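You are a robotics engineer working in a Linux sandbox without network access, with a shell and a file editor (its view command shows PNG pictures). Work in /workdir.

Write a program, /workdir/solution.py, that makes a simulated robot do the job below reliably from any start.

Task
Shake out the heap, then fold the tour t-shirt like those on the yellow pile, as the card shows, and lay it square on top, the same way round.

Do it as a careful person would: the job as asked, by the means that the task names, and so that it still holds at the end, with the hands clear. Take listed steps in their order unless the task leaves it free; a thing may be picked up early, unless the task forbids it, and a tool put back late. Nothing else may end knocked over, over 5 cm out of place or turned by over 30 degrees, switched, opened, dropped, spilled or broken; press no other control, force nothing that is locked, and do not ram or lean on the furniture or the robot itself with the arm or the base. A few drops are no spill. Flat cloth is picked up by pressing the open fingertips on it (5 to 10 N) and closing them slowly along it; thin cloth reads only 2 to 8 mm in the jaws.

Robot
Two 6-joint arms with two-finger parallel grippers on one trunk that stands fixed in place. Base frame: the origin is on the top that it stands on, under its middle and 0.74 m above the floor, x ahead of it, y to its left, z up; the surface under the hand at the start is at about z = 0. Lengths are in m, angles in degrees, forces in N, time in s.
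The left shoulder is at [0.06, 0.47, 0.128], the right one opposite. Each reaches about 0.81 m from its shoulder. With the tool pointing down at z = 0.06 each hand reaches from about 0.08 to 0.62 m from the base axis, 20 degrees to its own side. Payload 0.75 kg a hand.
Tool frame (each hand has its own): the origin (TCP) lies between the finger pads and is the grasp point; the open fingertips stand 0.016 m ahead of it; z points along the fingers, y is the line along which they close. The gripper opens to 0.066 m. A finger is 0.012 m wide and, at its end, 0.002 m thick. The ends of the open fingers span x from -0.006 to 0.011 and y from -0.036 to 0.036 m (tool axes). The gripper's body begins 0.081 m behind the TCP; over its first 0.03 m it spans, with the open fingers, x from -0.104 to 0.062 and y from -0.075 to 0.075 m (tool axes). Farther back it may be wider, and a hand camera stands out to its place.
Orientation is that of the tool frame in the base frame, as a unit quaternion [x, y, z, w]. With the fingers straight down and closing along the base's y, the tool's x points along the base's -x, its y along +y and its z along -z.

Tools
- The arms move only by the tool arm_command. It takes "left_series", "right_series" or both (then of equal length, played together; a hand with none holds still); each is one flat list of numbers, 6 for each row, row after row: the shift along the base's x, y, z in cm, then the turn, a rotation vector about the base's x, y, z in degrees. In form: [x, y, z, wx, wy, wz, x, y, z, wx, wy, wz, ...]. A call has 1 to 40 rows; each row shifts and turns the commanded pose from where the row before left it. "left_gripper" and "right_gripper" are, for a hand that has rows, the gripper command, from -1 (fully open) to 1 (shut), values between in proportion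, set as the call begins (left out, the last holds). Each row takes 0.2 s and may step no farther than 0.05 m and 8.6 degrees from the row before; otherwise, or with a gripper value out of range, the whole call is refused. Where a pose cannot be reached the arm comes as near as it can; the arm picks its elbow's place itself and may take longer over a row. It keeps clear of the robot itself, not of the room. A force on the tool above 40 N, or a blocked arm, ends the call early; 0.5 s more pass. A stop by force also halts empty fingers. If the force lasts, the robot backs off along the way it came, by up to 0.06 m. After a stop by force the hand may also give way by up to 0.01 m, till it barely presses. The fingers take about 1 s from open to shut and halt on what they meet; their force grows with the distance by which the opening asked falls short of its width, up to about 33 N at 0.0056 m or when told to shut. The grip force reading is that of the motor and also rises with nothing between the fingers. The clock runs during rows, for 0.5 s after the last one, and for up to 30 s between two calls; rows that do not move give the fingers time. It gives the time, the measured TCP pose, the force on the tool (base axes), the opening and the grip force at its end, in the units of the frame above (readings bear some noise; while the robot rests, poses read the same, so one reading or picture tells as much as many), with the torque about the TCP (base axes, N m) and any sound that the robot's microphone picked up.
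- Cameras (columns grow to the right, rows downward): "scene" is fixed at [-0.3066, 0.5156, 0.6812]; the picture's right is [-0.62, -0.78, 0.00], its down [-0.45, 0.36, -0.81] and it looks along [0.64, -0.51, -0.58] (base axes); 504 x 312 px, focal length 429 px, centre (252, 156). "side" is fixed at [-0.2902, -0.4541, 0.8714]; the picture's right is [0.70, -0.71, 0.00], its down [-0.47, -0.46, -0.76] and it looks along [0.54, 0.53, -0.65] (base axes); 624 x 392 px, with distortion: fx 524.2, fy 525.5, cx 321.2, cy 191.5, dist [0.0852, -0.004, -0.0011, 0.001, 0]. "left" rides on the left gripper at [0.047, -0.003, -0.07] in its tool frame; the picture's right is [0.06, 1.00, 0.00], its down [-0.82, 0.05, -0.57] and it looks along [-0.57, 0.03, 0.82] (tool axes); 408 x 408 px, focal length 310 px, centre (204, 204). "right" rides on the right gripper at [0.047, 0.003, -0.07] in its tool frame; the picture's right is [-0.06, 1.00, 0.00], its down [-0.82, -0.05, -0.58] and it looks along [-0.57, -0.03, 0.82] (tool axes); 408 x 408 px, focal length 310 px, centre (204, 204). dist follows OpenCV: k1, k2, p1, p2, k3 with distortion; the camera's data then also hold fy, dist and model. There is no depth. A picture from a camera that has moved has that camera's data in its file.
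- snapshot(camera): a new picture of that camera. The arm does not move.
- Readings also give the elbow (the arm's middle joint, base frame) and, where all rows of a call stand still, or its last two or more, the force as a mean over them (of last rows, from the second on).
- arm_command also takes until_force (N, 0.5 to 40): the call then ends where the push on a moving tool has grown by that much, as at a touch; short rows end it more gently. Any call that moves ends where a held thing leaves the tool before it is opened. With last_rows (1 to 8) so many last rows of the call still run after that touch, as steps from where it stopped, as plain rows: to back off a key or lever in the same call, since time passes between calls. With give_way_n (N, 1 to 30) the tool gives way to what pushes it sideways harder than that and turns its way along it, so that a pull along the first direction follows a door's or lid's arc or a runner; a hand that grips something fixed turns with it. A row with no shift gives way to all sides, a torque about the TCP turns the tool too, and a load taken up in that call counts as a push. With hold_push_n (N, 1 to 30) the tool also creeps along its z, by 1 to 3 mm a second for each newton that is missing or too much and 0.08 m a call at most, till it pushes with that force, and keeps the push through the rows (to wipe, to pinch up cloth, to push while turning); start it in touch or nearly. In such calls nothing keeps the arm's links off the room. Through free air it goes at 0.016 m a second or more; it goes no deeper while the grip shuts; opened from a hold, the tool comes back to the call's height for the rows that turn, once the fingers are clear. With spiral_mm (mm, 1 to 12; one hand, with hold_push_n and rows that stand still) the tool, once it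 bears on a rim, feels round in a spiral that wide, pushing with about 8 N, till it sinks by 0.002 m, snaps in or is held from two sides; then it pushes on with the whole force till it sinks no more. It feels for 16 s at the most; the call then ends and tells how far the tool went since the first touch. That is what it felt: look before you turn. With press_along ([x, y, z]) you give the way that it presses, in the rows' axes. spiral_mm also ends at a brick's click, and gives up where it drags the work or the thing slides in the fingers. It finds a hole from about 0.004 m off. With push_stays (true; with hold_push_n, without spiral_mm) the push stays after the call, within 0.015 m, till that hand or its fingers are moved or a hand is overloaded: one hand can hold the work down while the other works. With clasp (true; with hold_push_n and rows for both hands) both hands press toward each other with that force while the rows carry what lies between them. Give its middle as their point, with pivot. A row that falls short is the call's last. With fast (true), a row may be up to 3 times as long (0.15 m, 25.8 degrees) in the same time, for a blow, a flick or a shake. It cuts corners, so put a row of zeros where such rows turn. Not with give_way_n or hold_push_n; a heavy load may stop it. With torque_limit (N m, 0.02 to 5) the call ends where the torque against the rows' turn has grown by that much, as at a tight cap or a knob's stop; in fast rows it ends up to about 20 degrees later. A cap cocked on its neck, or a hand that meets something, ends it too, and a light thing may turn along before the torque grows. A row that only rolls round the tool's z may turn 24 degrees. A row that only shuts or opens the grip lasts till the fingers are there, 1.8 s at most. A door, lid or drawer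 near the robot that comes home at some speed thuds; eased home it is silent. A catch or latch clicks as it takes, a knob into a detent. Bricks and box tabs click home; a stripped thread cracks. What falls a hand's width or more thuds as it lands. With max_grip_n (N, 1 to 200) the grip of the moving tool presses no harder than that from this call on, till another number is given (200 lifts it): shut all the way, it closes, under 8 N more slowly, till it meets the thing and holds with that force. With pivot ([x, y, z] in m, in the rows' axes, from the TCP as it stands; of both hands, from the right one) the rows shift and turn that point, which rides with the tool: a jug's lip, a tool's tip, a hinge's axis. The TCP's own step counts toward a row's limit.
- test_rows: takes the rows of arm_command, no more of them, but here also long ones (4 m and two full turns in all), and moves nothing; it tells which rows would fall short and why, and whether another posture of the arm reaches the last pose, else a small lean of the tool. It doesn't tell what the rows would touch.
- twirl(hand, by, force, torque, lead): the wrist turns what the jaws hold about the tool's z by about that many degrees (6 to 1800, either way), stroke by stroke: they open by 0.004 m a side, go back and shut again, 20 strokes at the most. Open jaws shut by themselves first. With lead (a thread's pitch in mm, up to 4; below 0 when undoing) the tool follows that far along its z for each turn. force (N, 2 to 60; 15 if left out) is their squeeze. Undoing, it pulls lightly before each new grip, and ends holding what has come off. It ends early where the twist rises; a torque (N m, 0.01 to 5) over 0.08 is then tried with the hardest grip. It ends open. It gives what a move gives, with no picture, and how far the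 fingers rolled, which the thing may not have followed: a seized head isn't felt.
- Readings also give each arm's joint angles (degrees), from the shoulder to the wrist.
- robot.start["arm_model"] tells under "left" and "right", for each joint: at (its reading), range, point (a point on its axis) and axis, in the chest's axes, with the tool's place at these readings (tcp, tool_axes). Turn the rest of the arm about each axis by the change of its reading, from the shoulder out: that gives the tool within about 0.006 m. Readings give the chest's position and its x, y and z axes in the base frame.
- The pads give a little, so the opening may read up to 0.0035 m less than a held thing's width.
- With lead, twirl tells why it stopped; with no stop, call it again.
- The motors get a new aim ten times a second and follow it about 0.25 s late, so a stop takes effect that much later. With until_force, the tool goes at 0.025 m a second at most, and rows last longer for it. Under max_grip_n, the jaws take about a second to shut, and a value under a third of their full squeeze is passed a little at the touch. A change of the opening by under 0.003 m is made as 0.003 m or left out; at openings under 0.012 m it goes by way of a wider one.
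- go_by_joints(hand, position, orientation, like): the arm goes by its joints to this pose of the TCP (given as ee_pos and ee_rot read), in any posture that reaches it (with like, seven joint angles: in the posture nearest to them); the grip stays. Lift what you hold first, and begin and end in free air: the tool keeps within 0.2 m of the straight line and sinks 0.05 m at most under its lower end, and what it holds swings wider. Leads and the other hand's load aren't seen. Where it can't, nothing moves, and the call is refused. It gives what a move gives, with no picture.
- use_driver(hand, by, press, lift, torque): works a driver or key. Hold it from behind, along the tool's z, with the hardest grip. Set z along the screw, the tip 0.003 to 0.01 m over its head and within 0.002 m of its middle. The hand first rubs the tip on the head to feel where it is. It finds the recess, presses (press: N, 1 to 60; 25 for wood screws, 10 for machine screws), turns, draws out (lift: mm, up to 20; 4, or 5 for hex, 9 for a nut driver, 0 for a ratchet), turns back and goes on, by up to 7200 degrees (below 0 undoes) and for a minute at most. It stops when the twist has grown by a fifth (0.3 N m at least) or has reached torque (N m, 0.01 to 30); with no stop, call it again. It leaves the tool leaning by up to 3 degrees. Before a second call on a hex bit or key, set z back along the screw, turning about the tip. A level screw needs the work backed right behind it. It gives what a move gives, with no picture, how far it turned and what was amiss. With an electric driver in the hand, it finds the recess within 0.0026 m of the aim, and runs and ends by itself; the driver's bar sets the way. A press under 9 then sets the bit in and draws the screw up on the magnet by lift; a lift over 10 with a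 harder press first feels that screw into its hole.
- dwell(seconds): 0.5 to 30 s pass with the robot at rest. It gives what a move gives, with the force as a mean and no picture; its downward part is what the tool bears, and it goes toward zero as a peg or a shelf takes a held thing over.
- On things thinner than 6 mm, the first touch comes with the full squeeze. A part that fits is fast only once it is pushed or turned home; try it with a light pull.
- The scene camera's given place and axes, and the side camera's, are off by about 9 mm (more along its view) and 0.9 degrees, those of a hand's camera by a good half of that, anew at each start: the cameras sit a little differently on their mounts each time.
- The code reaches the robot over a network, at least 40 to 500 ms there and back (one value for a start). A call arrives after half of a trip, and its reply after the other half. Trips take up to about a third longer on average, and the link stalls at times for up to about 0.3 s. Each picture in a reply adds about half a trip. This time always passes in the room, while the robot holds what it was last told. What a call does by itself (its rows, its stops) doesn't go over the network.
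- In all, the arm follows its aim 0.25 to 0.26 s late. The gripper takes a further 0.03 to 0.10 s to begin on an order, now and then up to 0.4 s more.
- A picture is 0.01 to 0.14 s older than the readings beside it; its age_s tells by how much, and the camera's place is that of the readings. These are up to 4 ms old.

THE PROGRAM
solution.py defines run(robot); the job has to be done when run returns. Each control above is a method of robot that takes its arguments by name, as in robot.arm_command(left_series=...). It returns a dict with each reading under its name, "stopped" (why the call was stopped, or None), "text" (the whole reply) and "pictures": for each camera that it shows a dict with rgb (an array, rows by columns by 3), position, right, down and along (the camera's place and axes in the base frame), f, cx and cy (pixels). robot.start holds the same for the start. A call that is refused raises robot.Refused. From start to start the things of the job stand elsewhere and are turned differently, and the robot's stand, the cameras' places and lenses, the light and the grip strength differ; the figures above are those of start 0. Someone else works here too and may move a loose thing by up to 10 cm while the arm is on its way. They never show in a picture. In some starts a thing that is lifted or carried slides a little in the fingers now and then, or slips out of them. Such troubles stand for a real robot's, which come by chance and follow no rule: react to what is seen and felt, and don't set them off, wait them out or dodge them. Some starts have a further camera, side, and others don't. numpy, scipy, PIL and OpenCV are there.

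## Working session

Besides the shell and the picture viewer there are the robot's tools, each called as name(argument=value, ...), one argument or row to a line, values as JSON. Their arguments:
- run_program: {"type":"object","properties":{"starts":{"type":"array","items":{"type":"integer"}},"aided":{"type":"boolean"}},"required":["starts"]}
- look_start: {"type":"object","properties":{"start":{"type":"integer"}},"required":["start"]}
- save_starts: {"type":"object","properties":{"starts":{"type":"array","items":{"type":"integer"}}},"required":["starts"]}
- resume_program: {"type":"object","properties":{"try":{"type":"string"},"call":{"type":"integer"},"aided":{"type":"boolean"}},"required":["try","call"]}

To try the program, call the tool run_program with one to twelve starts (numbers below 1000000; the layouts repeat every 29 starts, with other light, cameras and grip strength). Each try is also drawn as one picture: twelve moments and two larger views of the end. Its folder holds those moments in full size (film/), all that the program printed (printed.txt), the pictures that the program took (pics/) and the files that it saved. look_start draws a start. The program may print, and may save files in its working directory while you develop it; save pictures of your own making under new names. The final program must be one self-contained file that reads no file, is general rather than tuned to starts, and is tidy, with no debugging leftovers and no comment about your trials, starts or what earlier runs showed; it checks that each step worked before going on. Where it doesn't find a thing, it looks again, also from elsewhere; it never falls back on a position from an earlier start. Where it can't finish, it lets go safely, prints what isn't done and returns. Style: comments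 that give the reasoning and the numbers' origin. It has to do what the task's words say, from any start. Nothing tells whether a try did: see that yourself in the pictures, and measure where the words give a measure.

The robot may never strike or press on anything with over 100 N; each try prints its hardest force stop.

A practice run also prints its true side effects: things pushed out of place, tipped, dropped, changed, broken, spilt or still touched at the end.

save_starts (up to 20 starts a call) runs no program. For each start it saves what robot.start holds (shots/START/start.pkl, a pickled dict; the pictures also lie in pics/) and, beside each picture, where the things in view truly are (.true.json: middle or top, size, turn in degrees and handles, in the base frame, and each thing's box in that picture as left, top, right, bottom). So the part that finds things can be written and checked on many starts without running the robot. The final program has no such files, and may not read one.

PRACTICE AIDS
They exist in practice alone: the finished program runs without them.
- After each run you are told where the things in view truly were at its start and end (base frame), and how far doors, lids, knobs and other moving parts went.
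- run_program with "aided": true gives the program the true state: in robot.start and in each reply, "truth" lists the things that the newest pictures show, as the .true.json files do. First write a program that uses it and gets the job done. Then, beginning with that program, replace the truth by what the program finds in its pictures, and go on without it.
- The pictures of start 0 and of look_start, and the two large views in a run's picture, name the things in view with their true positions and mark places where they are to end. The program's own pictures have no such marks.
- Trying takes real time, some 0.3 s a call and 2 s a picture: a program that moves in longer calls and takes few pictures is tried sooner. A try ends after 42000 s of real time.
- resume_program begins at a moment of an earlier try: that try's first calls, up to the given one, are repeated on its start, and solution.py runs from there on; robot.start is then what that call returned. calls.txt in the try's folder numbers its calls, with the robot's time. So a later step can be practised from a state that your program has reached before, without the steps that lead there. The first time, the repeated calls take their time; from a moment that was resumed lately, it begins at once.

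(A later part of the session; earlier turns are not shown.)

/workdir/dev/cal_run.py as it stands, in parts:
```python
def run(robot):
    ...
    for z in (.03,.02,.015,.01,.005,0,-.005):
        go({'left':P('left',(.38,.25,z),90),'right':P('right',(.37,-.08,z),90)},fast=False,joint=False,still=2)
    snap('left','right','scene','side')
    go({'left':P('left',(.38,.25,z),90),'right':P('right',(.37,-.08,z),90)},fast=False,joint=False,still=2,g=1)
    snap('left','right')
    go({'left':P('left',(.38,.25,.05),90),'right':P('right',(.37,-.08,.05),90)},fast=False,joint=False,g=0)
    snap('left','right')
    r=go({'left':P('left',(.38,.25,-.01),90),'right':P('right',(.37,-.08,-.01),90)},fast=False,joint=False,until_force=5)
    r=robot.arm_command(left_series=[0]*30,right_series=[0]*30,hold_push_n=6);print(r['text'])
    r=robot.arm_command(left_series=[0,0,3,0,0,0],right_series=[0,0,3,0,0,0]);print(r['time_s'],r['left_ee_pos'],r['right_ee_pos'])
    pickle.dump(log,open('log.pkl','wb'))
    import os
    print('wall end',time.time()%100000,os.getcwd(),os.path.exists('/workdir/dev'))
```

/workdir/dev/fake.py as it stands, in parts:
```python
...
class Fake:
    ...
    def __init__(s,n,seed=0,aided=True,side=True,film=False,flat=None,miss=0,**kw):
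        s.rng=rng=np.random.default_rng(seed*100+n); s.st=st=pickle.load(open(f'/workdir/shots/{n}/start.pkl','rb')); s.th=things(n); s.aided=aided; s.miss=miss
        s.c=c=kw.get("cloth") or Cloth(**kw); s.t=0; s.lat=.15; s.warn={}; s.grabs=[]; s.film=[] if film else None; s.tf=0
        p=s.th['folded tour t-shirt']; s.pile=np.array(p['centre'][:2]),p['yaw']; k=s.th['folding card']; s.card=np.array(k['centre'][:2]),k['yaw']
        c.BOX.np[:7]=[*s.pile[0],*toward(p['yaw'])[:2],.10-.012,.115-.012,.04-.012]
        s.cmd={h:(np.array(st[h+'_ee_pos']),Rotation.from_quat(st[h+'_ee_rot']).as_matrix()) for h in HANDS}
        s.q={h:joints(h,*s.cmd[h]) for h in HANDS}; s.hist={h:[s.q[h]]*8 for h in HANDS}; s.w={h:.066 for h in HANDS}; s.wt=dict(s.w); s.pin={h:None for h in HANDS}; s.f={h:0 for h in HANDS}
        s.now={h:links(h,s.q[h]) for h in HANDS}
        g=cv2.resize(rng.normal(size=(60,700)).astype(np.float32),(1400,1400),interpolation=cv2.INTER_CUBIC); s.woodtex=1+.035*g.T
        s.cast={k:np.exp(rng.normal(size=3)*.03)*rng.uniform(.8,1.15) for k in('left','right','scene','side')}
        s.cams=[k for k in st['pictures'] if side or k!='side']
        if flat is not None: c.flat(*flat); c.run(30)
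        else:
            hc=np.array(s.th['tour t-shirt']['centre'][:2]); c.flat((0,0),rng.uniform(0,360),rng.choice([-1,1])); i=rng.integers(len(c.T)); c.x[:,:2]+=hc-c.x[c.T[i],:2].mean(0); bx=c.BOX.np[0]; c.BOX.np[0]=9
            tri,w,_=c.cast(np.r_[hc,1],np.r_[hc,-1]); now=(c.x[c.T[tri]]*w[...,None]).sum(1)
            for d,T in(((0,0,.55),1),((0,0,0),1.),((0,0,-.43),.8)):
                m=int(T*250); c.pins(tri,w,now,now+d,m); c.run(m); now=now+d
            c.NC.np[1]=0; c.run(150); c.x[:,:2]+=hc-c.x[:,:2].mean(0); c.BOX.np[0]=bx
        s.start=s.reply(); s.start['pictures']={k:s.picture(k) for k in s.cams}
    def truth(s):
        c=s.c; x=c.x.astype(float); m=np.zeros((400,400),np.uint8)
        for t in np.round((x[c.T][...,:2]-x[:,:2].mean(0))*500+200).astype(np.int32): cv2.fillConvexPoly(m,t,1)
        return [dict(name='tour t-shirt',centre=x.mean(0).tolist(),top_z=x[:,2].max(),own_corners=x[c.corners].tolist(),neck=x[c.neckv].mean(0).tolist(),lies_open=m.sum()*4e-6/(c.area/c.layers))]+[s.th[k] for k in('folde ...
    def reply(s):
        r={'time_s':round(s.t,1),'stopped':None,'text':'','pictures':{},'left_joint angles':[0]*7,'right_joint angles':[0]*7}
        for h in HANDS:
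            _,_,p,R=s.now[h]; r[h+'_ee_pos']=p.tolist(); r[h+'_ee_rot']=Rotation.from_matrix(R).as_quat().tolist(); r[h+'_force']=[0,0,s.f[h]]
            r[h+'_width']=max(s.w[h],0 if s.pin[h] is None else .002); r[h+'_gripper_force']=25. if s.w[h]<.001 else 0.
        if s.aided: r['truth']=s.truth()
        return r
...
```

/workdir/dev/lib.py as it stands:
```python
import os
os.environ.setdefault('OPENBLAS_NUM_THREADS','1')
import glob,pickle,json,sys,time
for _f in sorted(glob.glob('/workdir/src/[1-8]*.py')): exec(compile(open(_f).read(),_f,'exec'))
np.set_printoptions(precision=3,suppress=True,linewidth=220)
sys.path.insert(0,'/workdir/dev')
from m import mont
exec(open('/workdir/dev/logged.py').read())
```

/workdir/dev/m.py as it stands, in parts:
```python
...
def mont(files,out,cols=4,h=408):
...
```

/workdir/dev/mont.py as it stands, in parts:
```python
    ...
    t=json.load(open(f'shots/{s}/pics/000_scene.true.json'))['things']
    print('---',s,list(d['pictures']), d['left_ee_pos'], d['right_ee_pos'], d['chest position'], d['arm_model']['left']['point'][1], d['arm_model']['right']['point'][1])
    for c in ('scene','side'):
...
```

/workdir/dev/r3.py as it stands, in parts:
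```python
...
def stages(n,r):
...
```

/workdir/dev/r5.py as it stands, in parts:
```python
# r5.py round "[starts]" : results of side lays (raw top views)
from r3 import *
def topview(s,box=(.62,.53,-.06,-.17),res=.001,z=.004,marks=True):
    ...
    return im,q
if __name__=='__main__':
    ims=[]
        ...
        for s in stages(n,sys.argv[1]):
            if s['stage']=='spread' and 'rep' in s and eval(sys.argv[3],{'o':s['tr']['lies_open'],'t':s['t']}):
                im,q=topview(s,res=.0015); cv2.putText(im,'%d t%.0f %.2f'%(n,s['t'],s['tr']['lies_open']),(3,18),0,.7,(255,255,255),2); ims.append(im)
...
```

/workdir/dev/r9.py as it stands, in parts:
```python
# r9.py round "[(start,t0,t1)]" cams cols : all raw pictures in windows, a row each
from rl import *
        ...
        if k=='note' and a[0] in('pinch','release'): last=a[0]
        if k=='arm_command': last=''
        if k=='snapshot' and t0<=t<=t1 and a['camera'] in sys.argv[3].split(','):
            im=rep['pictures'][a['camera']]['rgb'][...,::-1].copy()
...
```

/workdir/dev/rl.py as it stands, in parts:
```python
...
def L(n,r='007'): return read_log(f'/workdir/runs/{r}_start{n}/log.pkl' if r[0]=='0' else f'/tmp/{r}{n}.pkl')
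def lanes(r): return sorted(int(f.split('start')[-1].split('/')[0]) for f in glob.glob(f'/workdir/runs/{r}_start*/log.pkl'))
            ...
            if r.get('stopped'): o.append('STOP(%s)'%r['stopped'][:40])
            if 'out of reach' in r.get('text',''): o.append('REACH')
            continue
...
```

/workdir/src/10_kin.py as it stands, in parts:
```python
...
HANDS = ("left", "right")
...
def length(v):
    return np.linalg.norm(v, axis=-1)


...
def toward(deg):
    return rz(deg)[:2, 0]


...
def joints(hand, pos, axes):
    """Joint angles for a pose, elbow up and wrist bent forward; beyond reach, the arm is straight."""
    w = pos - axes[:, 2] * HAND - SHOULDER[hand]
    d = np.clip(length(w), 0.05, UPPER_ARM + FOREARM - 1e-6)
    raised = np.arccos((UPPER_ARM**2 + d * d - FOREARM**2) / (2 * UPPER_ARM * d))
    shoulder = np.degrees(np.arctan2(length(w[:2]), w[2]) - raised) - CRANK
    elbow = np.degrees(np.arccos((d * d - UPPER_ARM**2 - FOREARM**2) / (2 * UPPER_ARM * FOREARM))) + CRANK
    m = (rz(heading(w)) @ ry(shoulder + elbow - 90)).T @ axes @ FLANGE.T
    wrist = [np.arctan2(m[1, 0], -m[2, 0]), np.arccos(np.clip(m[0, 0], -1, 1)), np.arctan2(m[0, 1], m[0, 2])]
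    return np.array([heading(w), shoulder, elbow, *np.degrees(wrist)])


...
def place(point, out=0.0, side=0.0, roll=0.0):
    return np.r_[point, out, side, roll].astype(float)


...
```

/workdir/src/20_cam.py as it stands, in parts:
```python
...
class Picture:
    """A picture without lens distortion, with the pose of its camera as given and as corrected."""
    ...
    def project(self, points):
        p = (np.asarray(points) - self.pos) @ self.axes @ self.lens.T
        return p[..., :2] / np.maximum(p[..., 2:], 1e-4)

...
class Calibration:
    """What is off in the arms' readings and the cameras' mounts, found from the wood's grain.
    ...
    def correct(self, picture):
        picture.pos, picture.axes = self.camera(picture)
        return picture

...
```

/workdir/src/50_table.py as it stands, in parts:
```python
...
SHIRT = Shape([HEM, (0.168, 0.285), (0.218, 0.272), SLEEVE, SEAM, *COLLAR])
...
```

View /workdir/view/a.jpg

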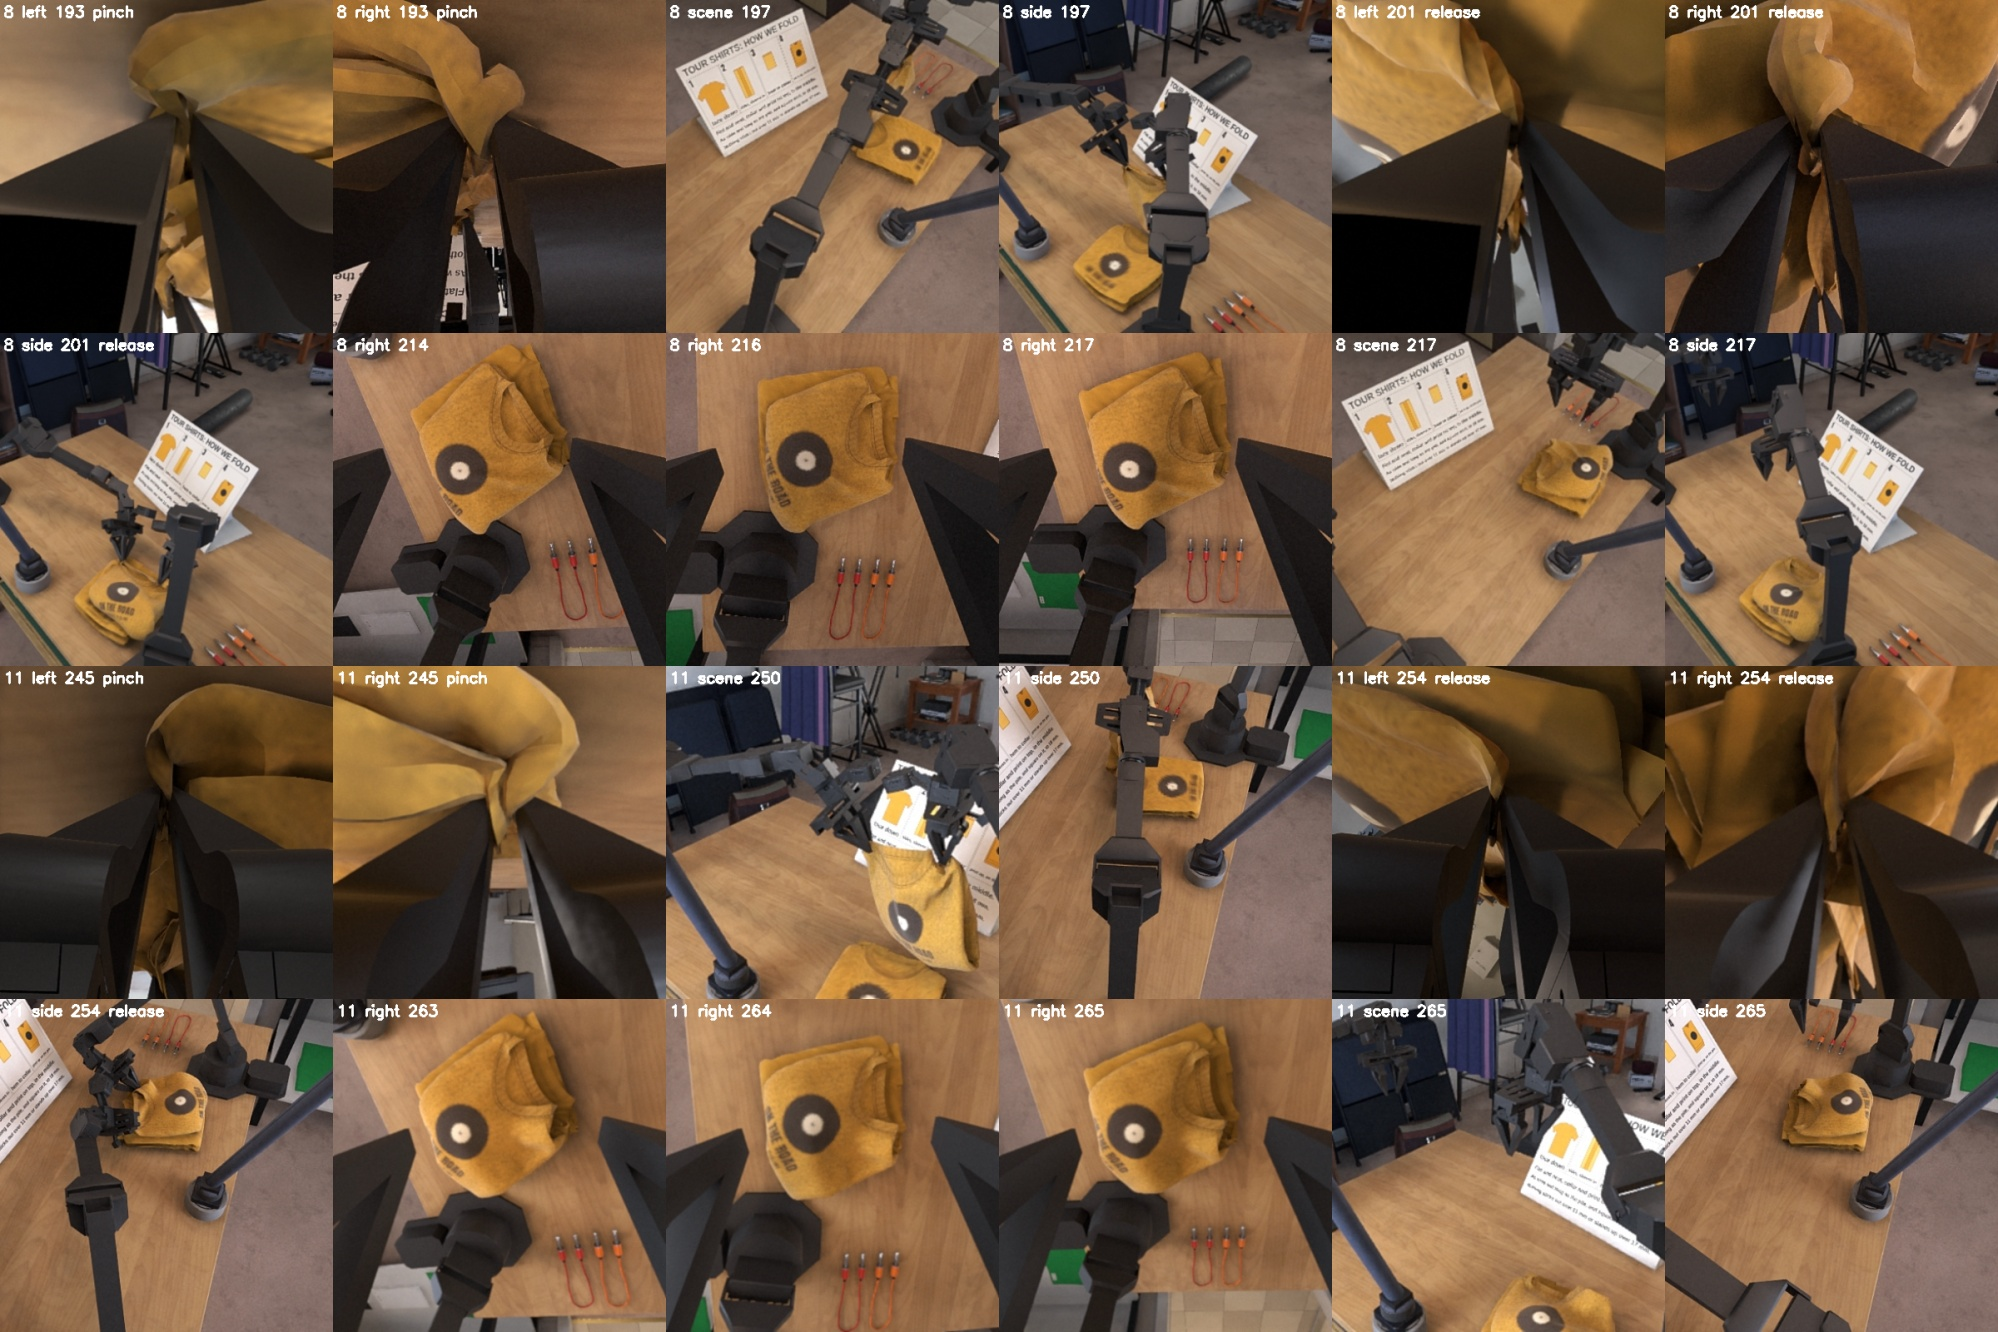

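```bash
cd /workdir/dev; cat > /tmp/a.py <<'E'
import sys; sys.path.insert(0,'/workdir/dev')
from rl import *
np.set_printoptions(suppress=True,precision=3,linewidth=170)
for n in (3,23,28):
    G=L(n,'010')
    for i,(k,t,w,a,r) in enumerate(G):
        if k!='note' and (r.get('stopped') or 'out of reach' in r.get('text','')):
            print(n,t,r['text'][:330].replace('\n',' | ')); print('  ',len(a.get('left_series',[]))//6,r['left_ee_pos'],r['right_ee_pos'],r['left_joint angles'],r['right_joint angles'],r['left_force'],r['right_force'])
for n in (1,2,8,11):
    for k,t,w,a,r in L(n,'010'):
        if k=='note' and a[0]=='look' and a[1] in('side1','drag','hem','end'):
            T=r['truth']; print(n,a[1],'top %.3f'%T['top_z'],'neck',T['neck'],'hem',T['own_corners'][:2],{h:r['pose'][h][:3] for h in HANDS} if 'pose' in r else '')
        if k=='note' and a[0]=='lie' and 'guess' in r: print('   guess',r['guess'],'lie',r['lie'])
E
python3 /tmp/a.py
```

```text
3 249.2 time_s: 249.2 | left_ee_pos: [0.2979, -0.0409, 0.0817] | left_ee_rot: [0.994, 0.095, 0.045, -0.006] | left_force: [1.4, -4.4, 0.3] | left_moment: [-0.22, -0.07, -0.12] | left_width: 0.0337 | left_gripper_force: 0.0 | left_joint angles: [66.8, 47.0, 0.0, 44.6, -5.2, 87.5, -102.1] | left_elbow: [0.162, 0.2311, 0.289] | right_ee_pos: [0.3549, -0.131
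   22 [0.2979, -0.0409, 0.0817] [0.3549, -0.1317, 0.0848] [66.8, 47.0, 0.0, 44.6, -5.2, 87.5, -102.1] [49.6, 23.8, 0.0, 84.5, -1.5, 75.0, 52.7] [1.4, -4.4, 0.3] [0.0, -1.8, -2.2]
23 276.5 time_s: 276.5 | left_ee_pos: [0.3466, 0.0077, 0.0989] | left_ee_rot: [0.985, 0.165, 0.047, -0.034] | left_force: [0.3, 1.4, -2.7] | left_moment: [-0.01, -0.04, -0.03] | left_width: 0.034 | left_gripper_force: 0.1 | left_joint angles: [60.6, 43.5, 0.0, 48.0, -6.5, 90.3, -100.4] | left_elbow: [0.1831, 0.253, 0.305] | right_ee_pos: [0.3912, -0.1001,
   18 [0.3466, 0.0077, 0.0989] [0.3912, -0.1001, 0.0861] [60.6, 43.5, 0.0, 48.0, -6.5, 90.3, -100.4] [46.2, 37.8, 0.0, 61.1, 4.8, 90.1, 45.4] [0.3, 1.4, -2.7] [0.2, 0.1, -3.0]
28 166.7 time_s: 166.7 | left_ee_pos: [0.3499, 0.0134, 0.0811] | left_ee_rot: [0.917, 0.398, -0.025, -0.012] | left_force: [-4.5, 5.6, -0.7] | left_moment: [-0.03, -0.16, 0.0] | left_width: 0.0338 | left_gripper_force: 0.1 | left_joint angles: [56.6, 43.0, 0.0, 52.0, 2.6, 86.8, -76.7] | left_elbow: [0.196, 0.2629, 0.3071] | right_ee_pos: [0.3928, -0.1096,
   16 [0.3499, 0.0134, 0.0811] [0.3928, -0.1096, 0.0924] [56.6, 43.0, 0.0, 52.0, 2.6, 86.8, -76.7] [42.1, 39.5, 0.0, 58.1, 12.8, 95.8, 44.2] [-4.5, 5.6, -0.7] [2.8, 0.1, -2.7]
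28 175.5 time_s: 175.5 | left_ee_pos: [0.1927, 0.3646, 0.0507] | left_ee_rot: [0.787, 0.579, 0.188, -0.102] | left_force: [0.9, -0.6, 1.6] | left_moment: [0.02, 0.03, 0.04] | left_width: 0.0338 | left_gripper_force: 0.0 | left_joint angles: [61.7, -14.4, 0.0, 146.5, -21.8, 64.9, -33.3] | left_elbow: [0.0518, 0.485, 0.4331] | left hand out of reach, approa
   16 [0.1927, 0.3646, 0.0507] [0.282, -0.3139, 0.3194] [61.7, -14.4, 0.0, 146.5, -21.8, 64.9, -33.3] [35.5, -15.9, 0.0, 89.2, -0.6, 104.1, 89.1] [0.9, -0.6, 1.6] [2.2, 2.3, 2.4]
28 215.1 time_s: 215.1 | left_ee_pos: [0.3354, 0.417, 0.3826] | left_ee_rot: [-0.565, 0.825, 0.017, 0.011] | left_force: [-3.7, 0.4, -4.6] | left_moment: [0.04, -0.01, -0.1] | left_width: 0.0019 | left_gripper_force: 32.0 | left_joint angles: [12.5, -7.1, 0.0, 67.3, -2.6, 120.3, 80.0] | left_elbow: [0.082, 0.4651, 0.4332] | right_ee_pos: [0.3074, -0.0906,
   14 [0.3354, 0.417, 0.3826] [0.3074, -0.0906, 0.3837] [12.5, -7.1, 0.0, 67.3, -2.6, 120.3, 80.0] [55.9, 30.3, 0.0, 12.3, 2.7, 123.7, -99.5] [-3.7, 0.4, -4.6] [-0.6, 0.3, -1.2]
1 side1 top 0.032 neck [0.24, 0.384, 0.002] hem [[0.321, -0.032, 0.022], [0.312, -0.068, 0.01]] 
1 drag top 0.199 neck [0.302, 0.109, 0.002] hem [[0.369, -0.24, 0.165], [0.352, -0.236, 0.181]] {'left': array([ 0.305, -0.24 ,  0.2  ]), 'right': array([ 0.438, -0.245,  0.216])}
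1 hem top 0.044 neck [0.302, 0.132, 0.002] hem [[0.312, 0.072, 0.015], [0.256, 0.069, 0.01]] 
   guess (array([0.304, 0.11 ]), np.float64(101.52337128353433)) lie (array([0.308, 0.138]), np.float64(99.97873139350497))
1 end top 0.108 neck [0.24, -0.2, 0.068] hem [[0.155, -0.355, 0.028], [0.08, -0.319, 0.073]] 
2 side1 top 0.028 neck [0.27, 0.361, 0.002] hem [[0.27, -0.101, 0.022], [0.258, -0.09, 0.009]] 
2 drag top 0.206 neck [0.273, 0.104, 0.002] hem [[0.269, -0.274, 0.189], [0.256, -0.257, 0.185]] {'left': array([ 0.203, -0.249,  0.206]), 'right': array([ 0.323, -0.265,  0.216])}
2 hem top 0.043 neck [0.273, 0.119, 0.002] hem [[0.28, 0.083, 0.012], [0.243, 0.091, 0.007]] 
   guess (array([0.273, 0.11 ]), np.float64(89.18013482686725)) lie (array([0.276, 0.127]), np.float64(88.83500029120135))
2 end top 0.113 neck [0.178, -0.186, 0.057] hem [[0.011, -0.271, 0.093], [0.116, -0.341, 0.085]] 
8 side1 top 0.029 neck [0.288, 0.403, 0.004] hem [[0.281, -0.052, 0.007], [0.273, -0.036, 0.006]] 
8 drag top 0.207 neck [0.313, 0.159, 0.003] hem [[0.296, -0.25, 0.164], [0.277, -0.229, 0.154]] {'left': array([ 0.237, -0.211,  0.209]), 'right': array([ 0.338, -0.224,  0.216])}
8 hem top 0.045 neck [0.313, 0.151, 0.006] hem [[0.281, 0.093, 0.024], [0.276, 0.075, 0.03]] 
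   guess (array([0.289, 0.15 ]), np.float64(90.02749038281428)) lie (array([0.312, 0.157]), np.float64(89.69207970030358))
8 end top 0.098 neck [0.241, -0.202, 0.045] hem [[0.171, -0.259, 0.047], [0.184, -0.264, 0.046]] 
11 side1 top 0.023 neck [0.375, 0.387, 0.003] hem [[0.32, -0.041, 0.015], [0.282, -0.066, 0.016]] 
11 drag top 0.206 neck [0.351, 0.161, 0.003] hem [[0.301, -0.2, 0.163], [0.268, -0.208, 0.189]] {'left': array([ 0.222, -0.192,  0.21 ]), 'right': array([ 0.354, -0.219,  0.216])}
11 hem top 0.039 neck [0.354, 0.17, 0.004] hem [[0.353, 0.125, 0.008], [0.31, 0.136, 0.007]] 
   guess (array([0.337, 0.16 ]), np.float64(82.93157179542172)) lie (array([0.343, 0.183]), np.float64(85.63066558322522))
11 end top 0.098 neck [0.25, -0.186, 0.043] hem [[0.178, -0.236, 0.044], [0.233, -0.243, 0.066]] 
```

```bash
cd /workdir/dev; cat > r10.py <<'E'
# r10.py round "[starts]" cols filter : chosen looks with fit and next spots
from r5 import *
c=int(sys.argv[3]); ims=[]
for n in eval(sys.argv[2]):
    S=[s for s in stages(n,sys.argv[1]) if s['stage'] in('spread','keep') and 'rep' in s]
    for i,s in enumerate(S):
        prev=S[i-1]['stage'] if i else ''
        if not eval(sys.argv[4],dict(o=s['tr']['lies_open'],t=s['t'],st=s['stage'],prev=prev,sp='spots' in s,i=i,pk=prev=='keep' and 'spots' not in S[i-1])): continue
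        im,q=topview(s,(.62,.56,-.04,-.16),res=.0022); r=s['rep']; cv2.polylines(im,[np.array([q(p) for p in s['lie'].place(SHIRT.corners)])],True,(255,255,255),1)
        cv2.putText(im,'%d t%.0f o%.2f m%.2f%s%s'%(n,s['t'],s['tr']['lies_open'] if s['tr'] else 0,r['matched'],'^'*bool(r['up']),' R'*bool(r['rec'])),(3,16),0,.6,(255,255,255),2); ims.append(im)
print(len(ims)); mont(ims,'/workdir/view/a.jpg',c,min(300,int(2000/c*300/327)))
E
python3 r10.py 010 "[0,5,6,23,2,21]" 7 "pk or (st=='keep' and sp)"
```

```text
28
```

View /workdir/view/a.jpg

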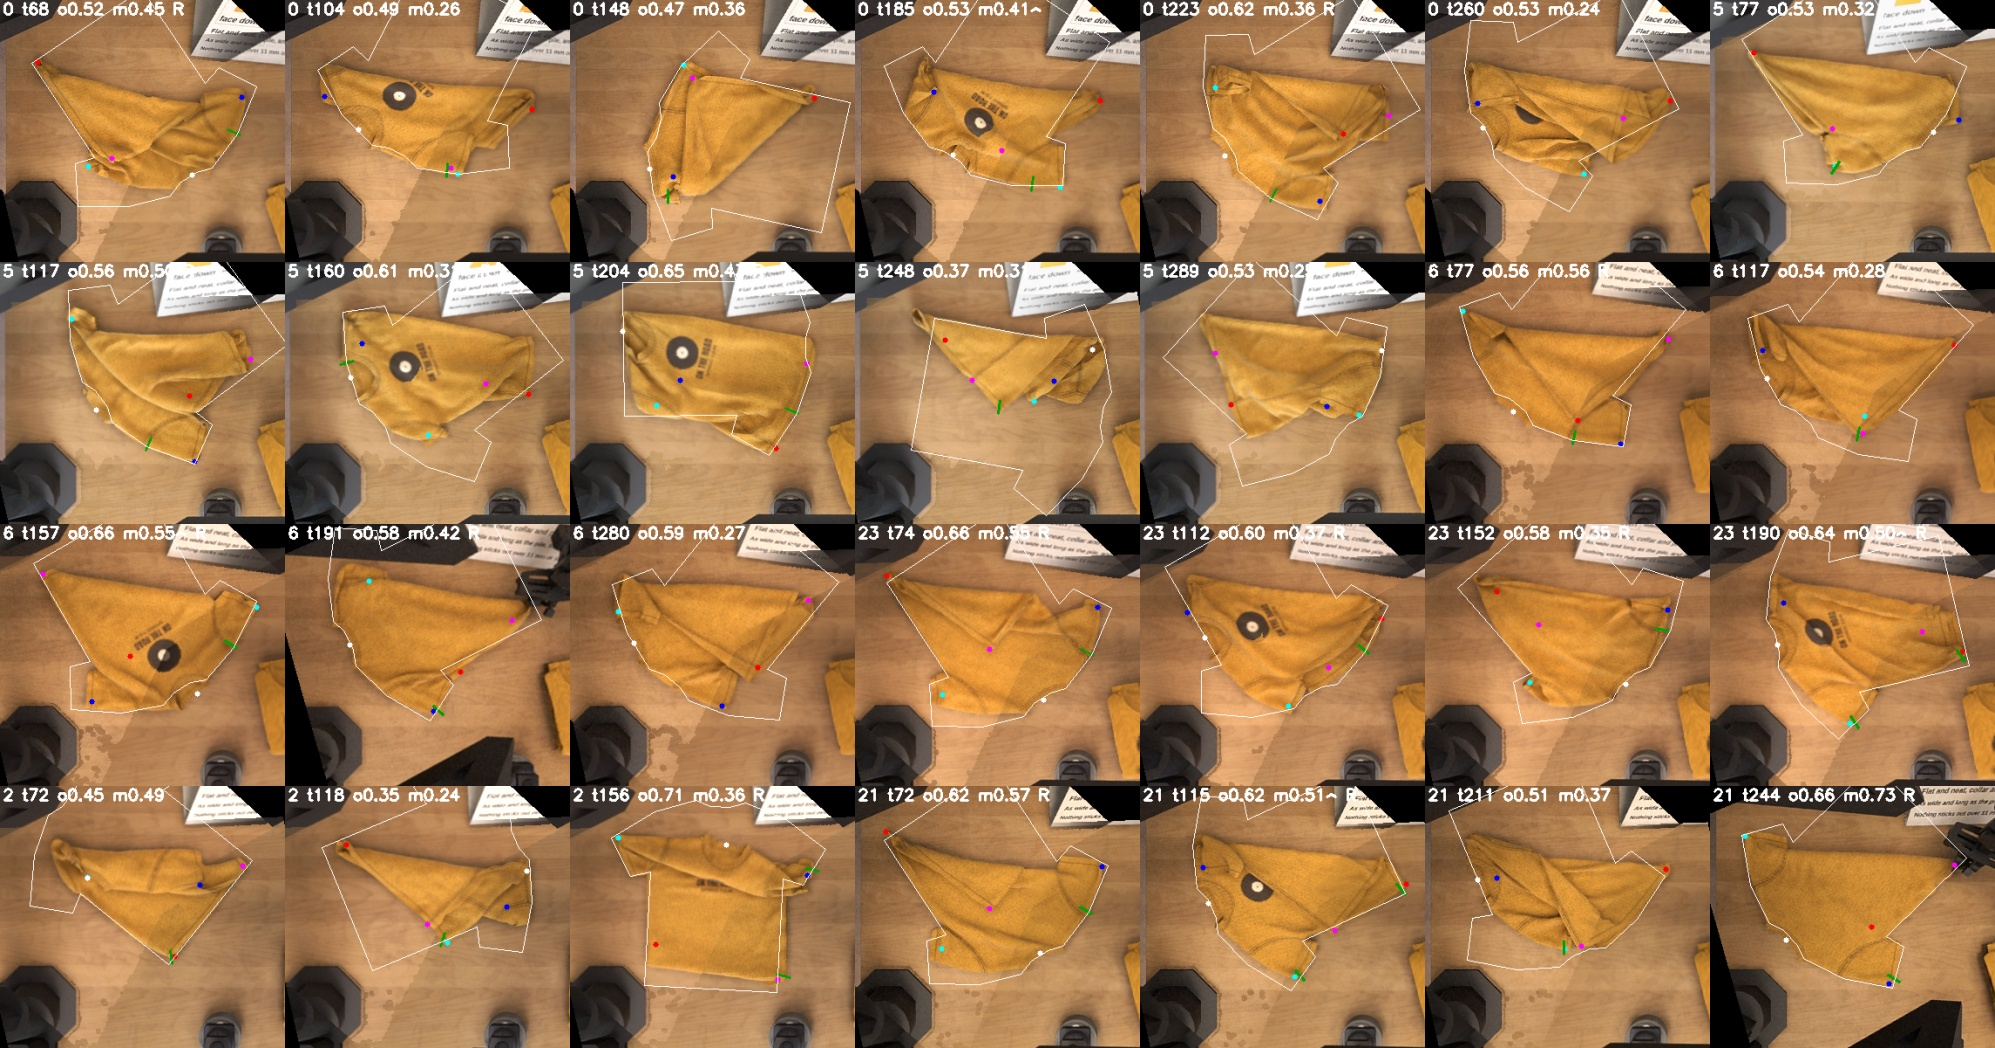

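```bash
cd /workdir/dev; cat > r11.py <<'E'
# r11.py round : trails seen by the right hand, with truth
from r5 import *
def trails(n,r):
    G=L(n,r); C=Calibration(['left','right','scene','side']); out=[]; why=''
    for i,(k,t,w,a,rep) in enumerate(G):
        if k=='note' and a[0]=='cal': C.errors=rep['errors']; wood=rep['wood']
        if k=='note' and a[0]=='say' and isinstance(a[1],str): why=a[1]
        if k=='arm_command': last=rep
        if k=='note' and a[0]=='pinch' and list(rep['w'])==['left']: wl=rep['w']['left']
        if k=='note' and a[0]=='spots' and list(rep['spots'])==['right'] and G[i-1][0]=='snapshot':
            s=G[i-1][4]; tr=[x for x in s.get('truth',[]) if x['name']=='tour t-shirt']
            out.append(dict(t=t,P=[C.correct(Picture('right',s['pictures']['right']))],tr=tr[0] if tr else None,wood=wood,spots=rep['spots'],why=why,left=np.array(last['left_ee_pos']),wl=wl))
    return out
if __name__=='__main__':
  ims=[]
  for n in eval(sys.argv[2]) if len(sys.argv)>2 else lanes(sys.argv[1]):
    for s in trails(n,sys.argv[1]):
        if s['why']=='shoulder' and len(sys.argv)<4: continue
        im,q=topview(s,(.52,.56,.17,-.12),res=.002); sp=s['spots']['right']; tip=sp['inner']+.024*toward(sp['outward']); K=np.array(s['tr']['own_corners'])[:,:2]
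        nm=lambda p:'%s%.0f'%('HHSS'[length(K-p).argmin()],length(K-p).min()*1e3)
        cv2.putText(im,'%d t%.0f w%.1f %s-%s L%.0f'%(n,s['t'],s['wl']*1e3,nm(s['left'][:2]),nm(tip),1e3*length(tip-s['left'][:2])),(3,16),0,.55,(255,255,255),2); ims.append(im)
  print(len(ims)); mont(ims,'/workdir/view/a.jpg',5,200)
E
python3 r11.py 010
```

```text
26
```

View /workdir/view/a.jpg

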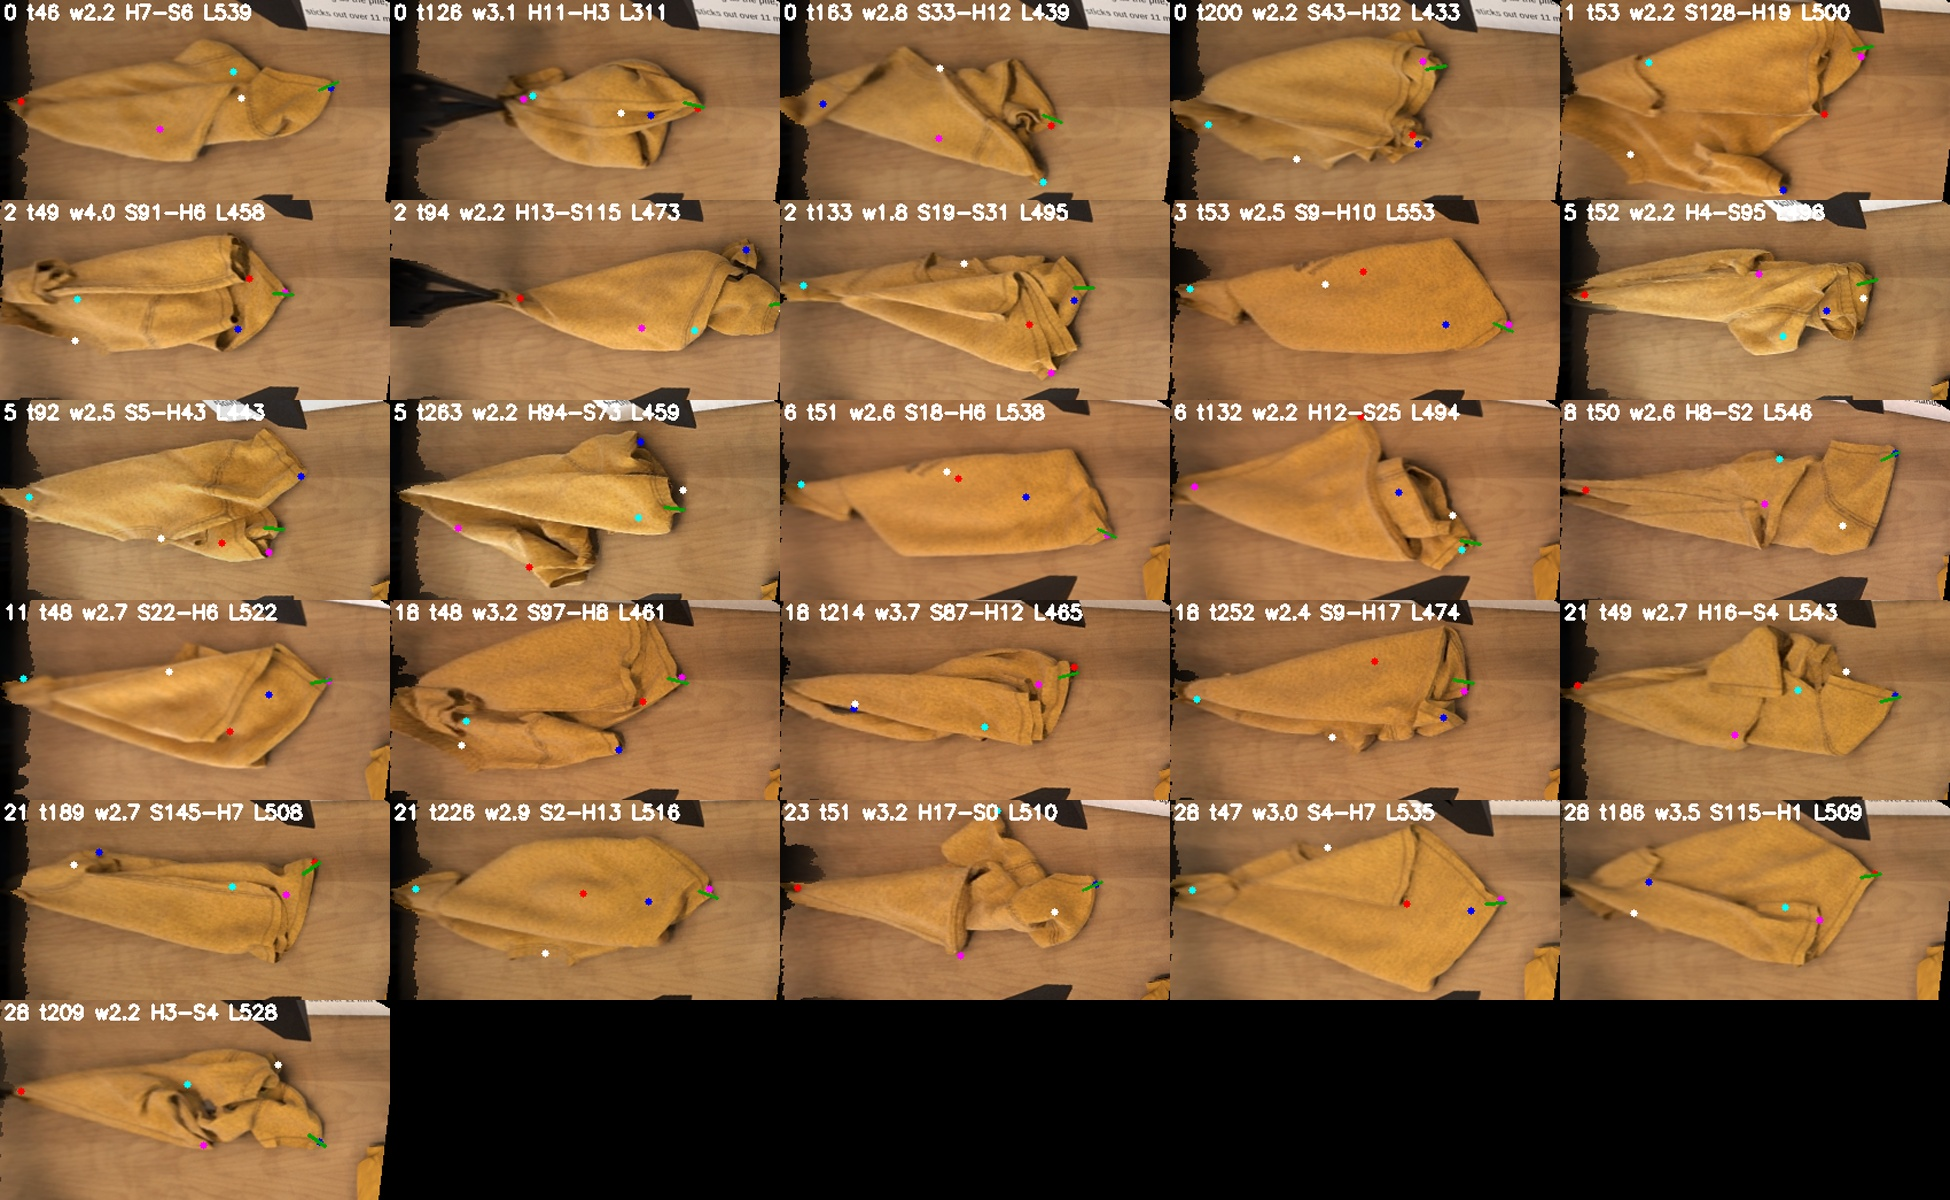

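```bash
cd /workdir/dev; cat > r12.py <<'E'
# r12.py round "[starts]" "stages" cols half : crops of all cameras round the shirt
from r3 import *
ims=[]; hw=float(sys.argv[5]) if len(sys.argv)>5 else .17
for n in eval(sys.argv[2]):
    for s in stages(n,sys.argv[1]):
        if s['stage'] in sys.argv[3].split(','):
            c=np.array(s['tr']['centre'])
            for p in s['P']:
                if len(sys.argv)>6 and p.name not in sys.argv[6].split(','): continue
                u=p.project(c); r=hw*p.f/length(c-p.pos); M=np.array([[200/r,0,200-u[0]*200/r],[0,200/r,200-u[1]*200/r]])
                im=cv2.warpAffine(p.rgb[...,::-1].clip(0,255).astype(np.uint8),M,(400,400),flags=cv2.INTER_CUBIC); cv2.putText(im,'%d %s %s top%.0f'%(n,s['stage'],p.name,s['tr']['top_z']*1e3),(3,18),0,.6,(255,255,255),2); ims.append(im)
c=int(sys.argv[4]); print(len(ims)); mont(ims,'/workdir/view/a.jpg',c,min(400,2000//c))
E
sed -n 1,60p ../src/20_cam.py | grep -n "self\.\|def " | head -30; python3 r12.py 010 "[1,2,8,11]" hem 6; cat > /tmp/a.py <<'E'
import sys; sys.path.insert(0,'/workdir/dev')
from rl import *
for n in (3,23,28):
    for k,t,w,a,r in L(n,'010'):
        if k!='note' and r.get('stopped'): print(r['stopped'],'|',r['text'].split('\n')[-3:])
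E
python3 /tmp/a.py
```

```text
13:def map_xy(cells):
18:def map_cell(xy):
25:    def __init__(self, name, data, opening=FULL_OPENING):
26:        self.name, self.opening = name, opening
28:        self.lens = np.array([[data["f"], 0, data["cx"] - 0.5],
30:        self.rgb = np.ascontiguousarray(data["rgb"], dtype=np.uint8)
32:            self.rgb = cv2.undistort(self.rgb, self.lens, np.asarray(data["dist"], float))
34:        self.given = np.asarray(data["position"], float), u @ vt
35:        self.pos, self.axes = self.given
37:    def project(self, points):
38:        p = (np.asarray(points) - self.pos) @ self.axes @ self.lens.T
41:    def rays(self, pixels):
42:        p = (np.asarray(pixels, float) - self.lens[:2, 2]) / np.diag(self.lens)[:2]
43:        return p @ self.axes[:, :2].T + self.axes[:, 2]
45:    def on_plane(self, pixels, point=(0, 0, 0), normal=UP):
46:        d = self.rays(pixels)
47:        return self.pos + d * ((point - self.pos) @ normal / (d @ normal))[..., None]
49:    def onto(self, image, origin, column_step, row_step, shape):
51:        h = self.lens @ self.axes.T @ np.column_stack([column_step, row_step, origin - self.pos])
56:    def on_map(self, image, z=0.0):
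57:        return self.onto(image, at(MAP_CORNER, z), (0, -CELL, 0), (-CELL, 0, 0), MAP_SHAPE)
60:def blur(image, sigma):
stopped in row 20 (left hand): the arm was blocked (hand on the other arm); the commanded pose is now the measured one | ['chest axes: [[1.0, 0.0, 0.0], [0.0, 1.0, 0.0], [0.0, 0.0, 1.0]]', 'stops so far: 1', 'stopped in row 20 (left hand): the arm was blocked (hand on the other arm); the commanded pose is now the measured one']
stopped in row 16 (left hand): the arm was blocked (hand on the other arm); the commanded pose is now the measured one | ['chest axes: [[1.0, 0.0, 0.0], [0.0, 1.0, 0.0], [0.0, 0.0, 1.0]]', 'stops so far: 1', 'stopped in row 16 (left hand): the arm was blocked (hand on the other arm); the commanded pose is now the measured one']
stopped in row 14 (left hand): the arm was blocked (hand on the other arm); the commanded pose is now the measured one | ['chest axes: [[1.0, 0.0, 0.0], [0.0, 1.0, 0.0], [0.0, 0.0, 1.0]]', 'stops so far: 1', 'stopped in row 14 (left hand): the arm was blocked (hand on the other arm); the commanded pose is now the measured one']Traceback (most recent call last):
  File "/workdir/dev/r12.py", line 10, in <module>
    u=p.project(c); r=hw*p.f/length(c-p.pos); M=np.array([[200/r,0,200-u[0]*200/r],[0,200/r,200-u[1]*200/r]])
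                         ^^^
AttributeError: 'Picture' object has no attribute 'f'
```

View /workdir/view/a.jpg

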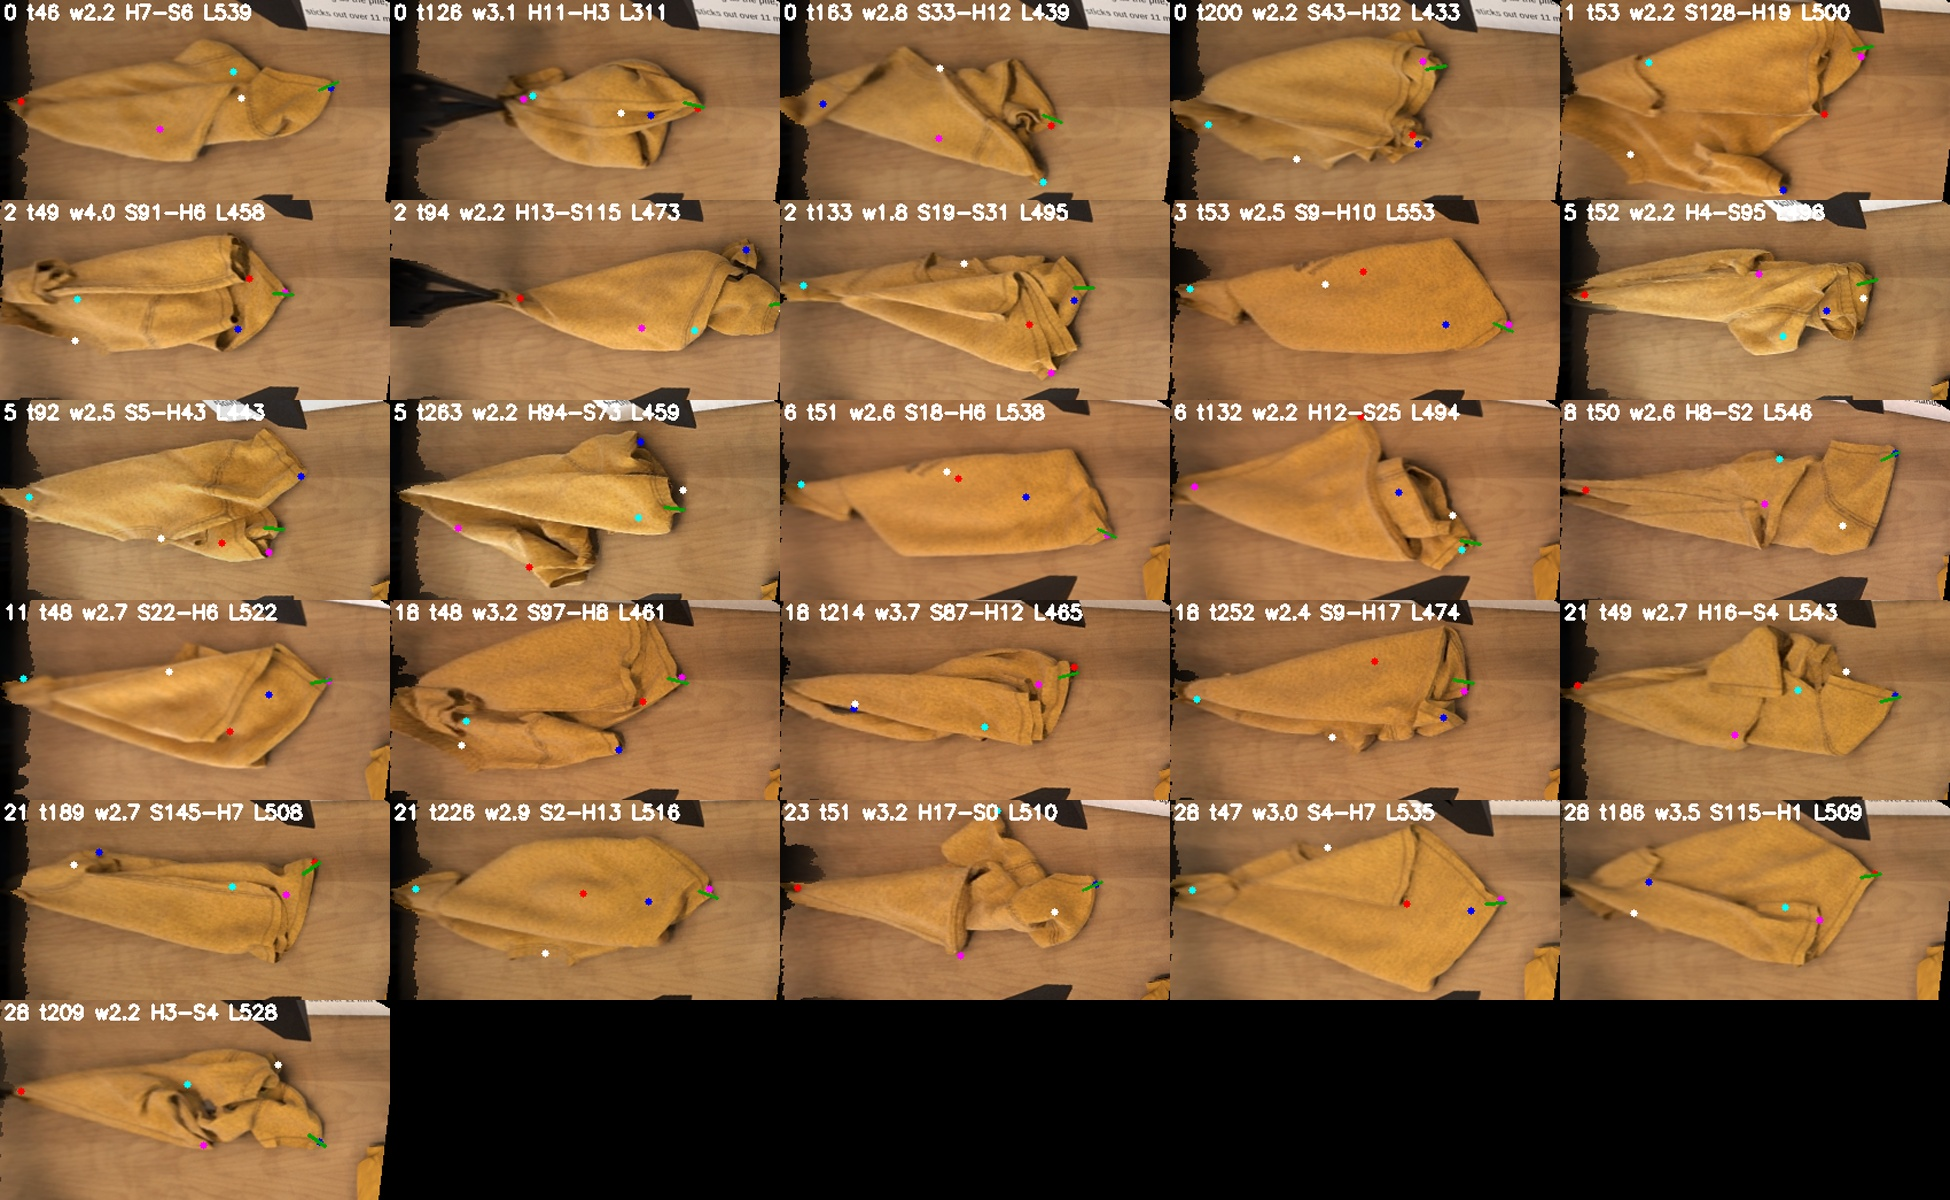

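```bash
cd /workdir/dev; sed -i 's/hw\*p.f\//hw*p.lens[0,0]\//' r12.py; python3 r12.py 010 "[1,2,8,11]" hem 6
```

```text
12
```

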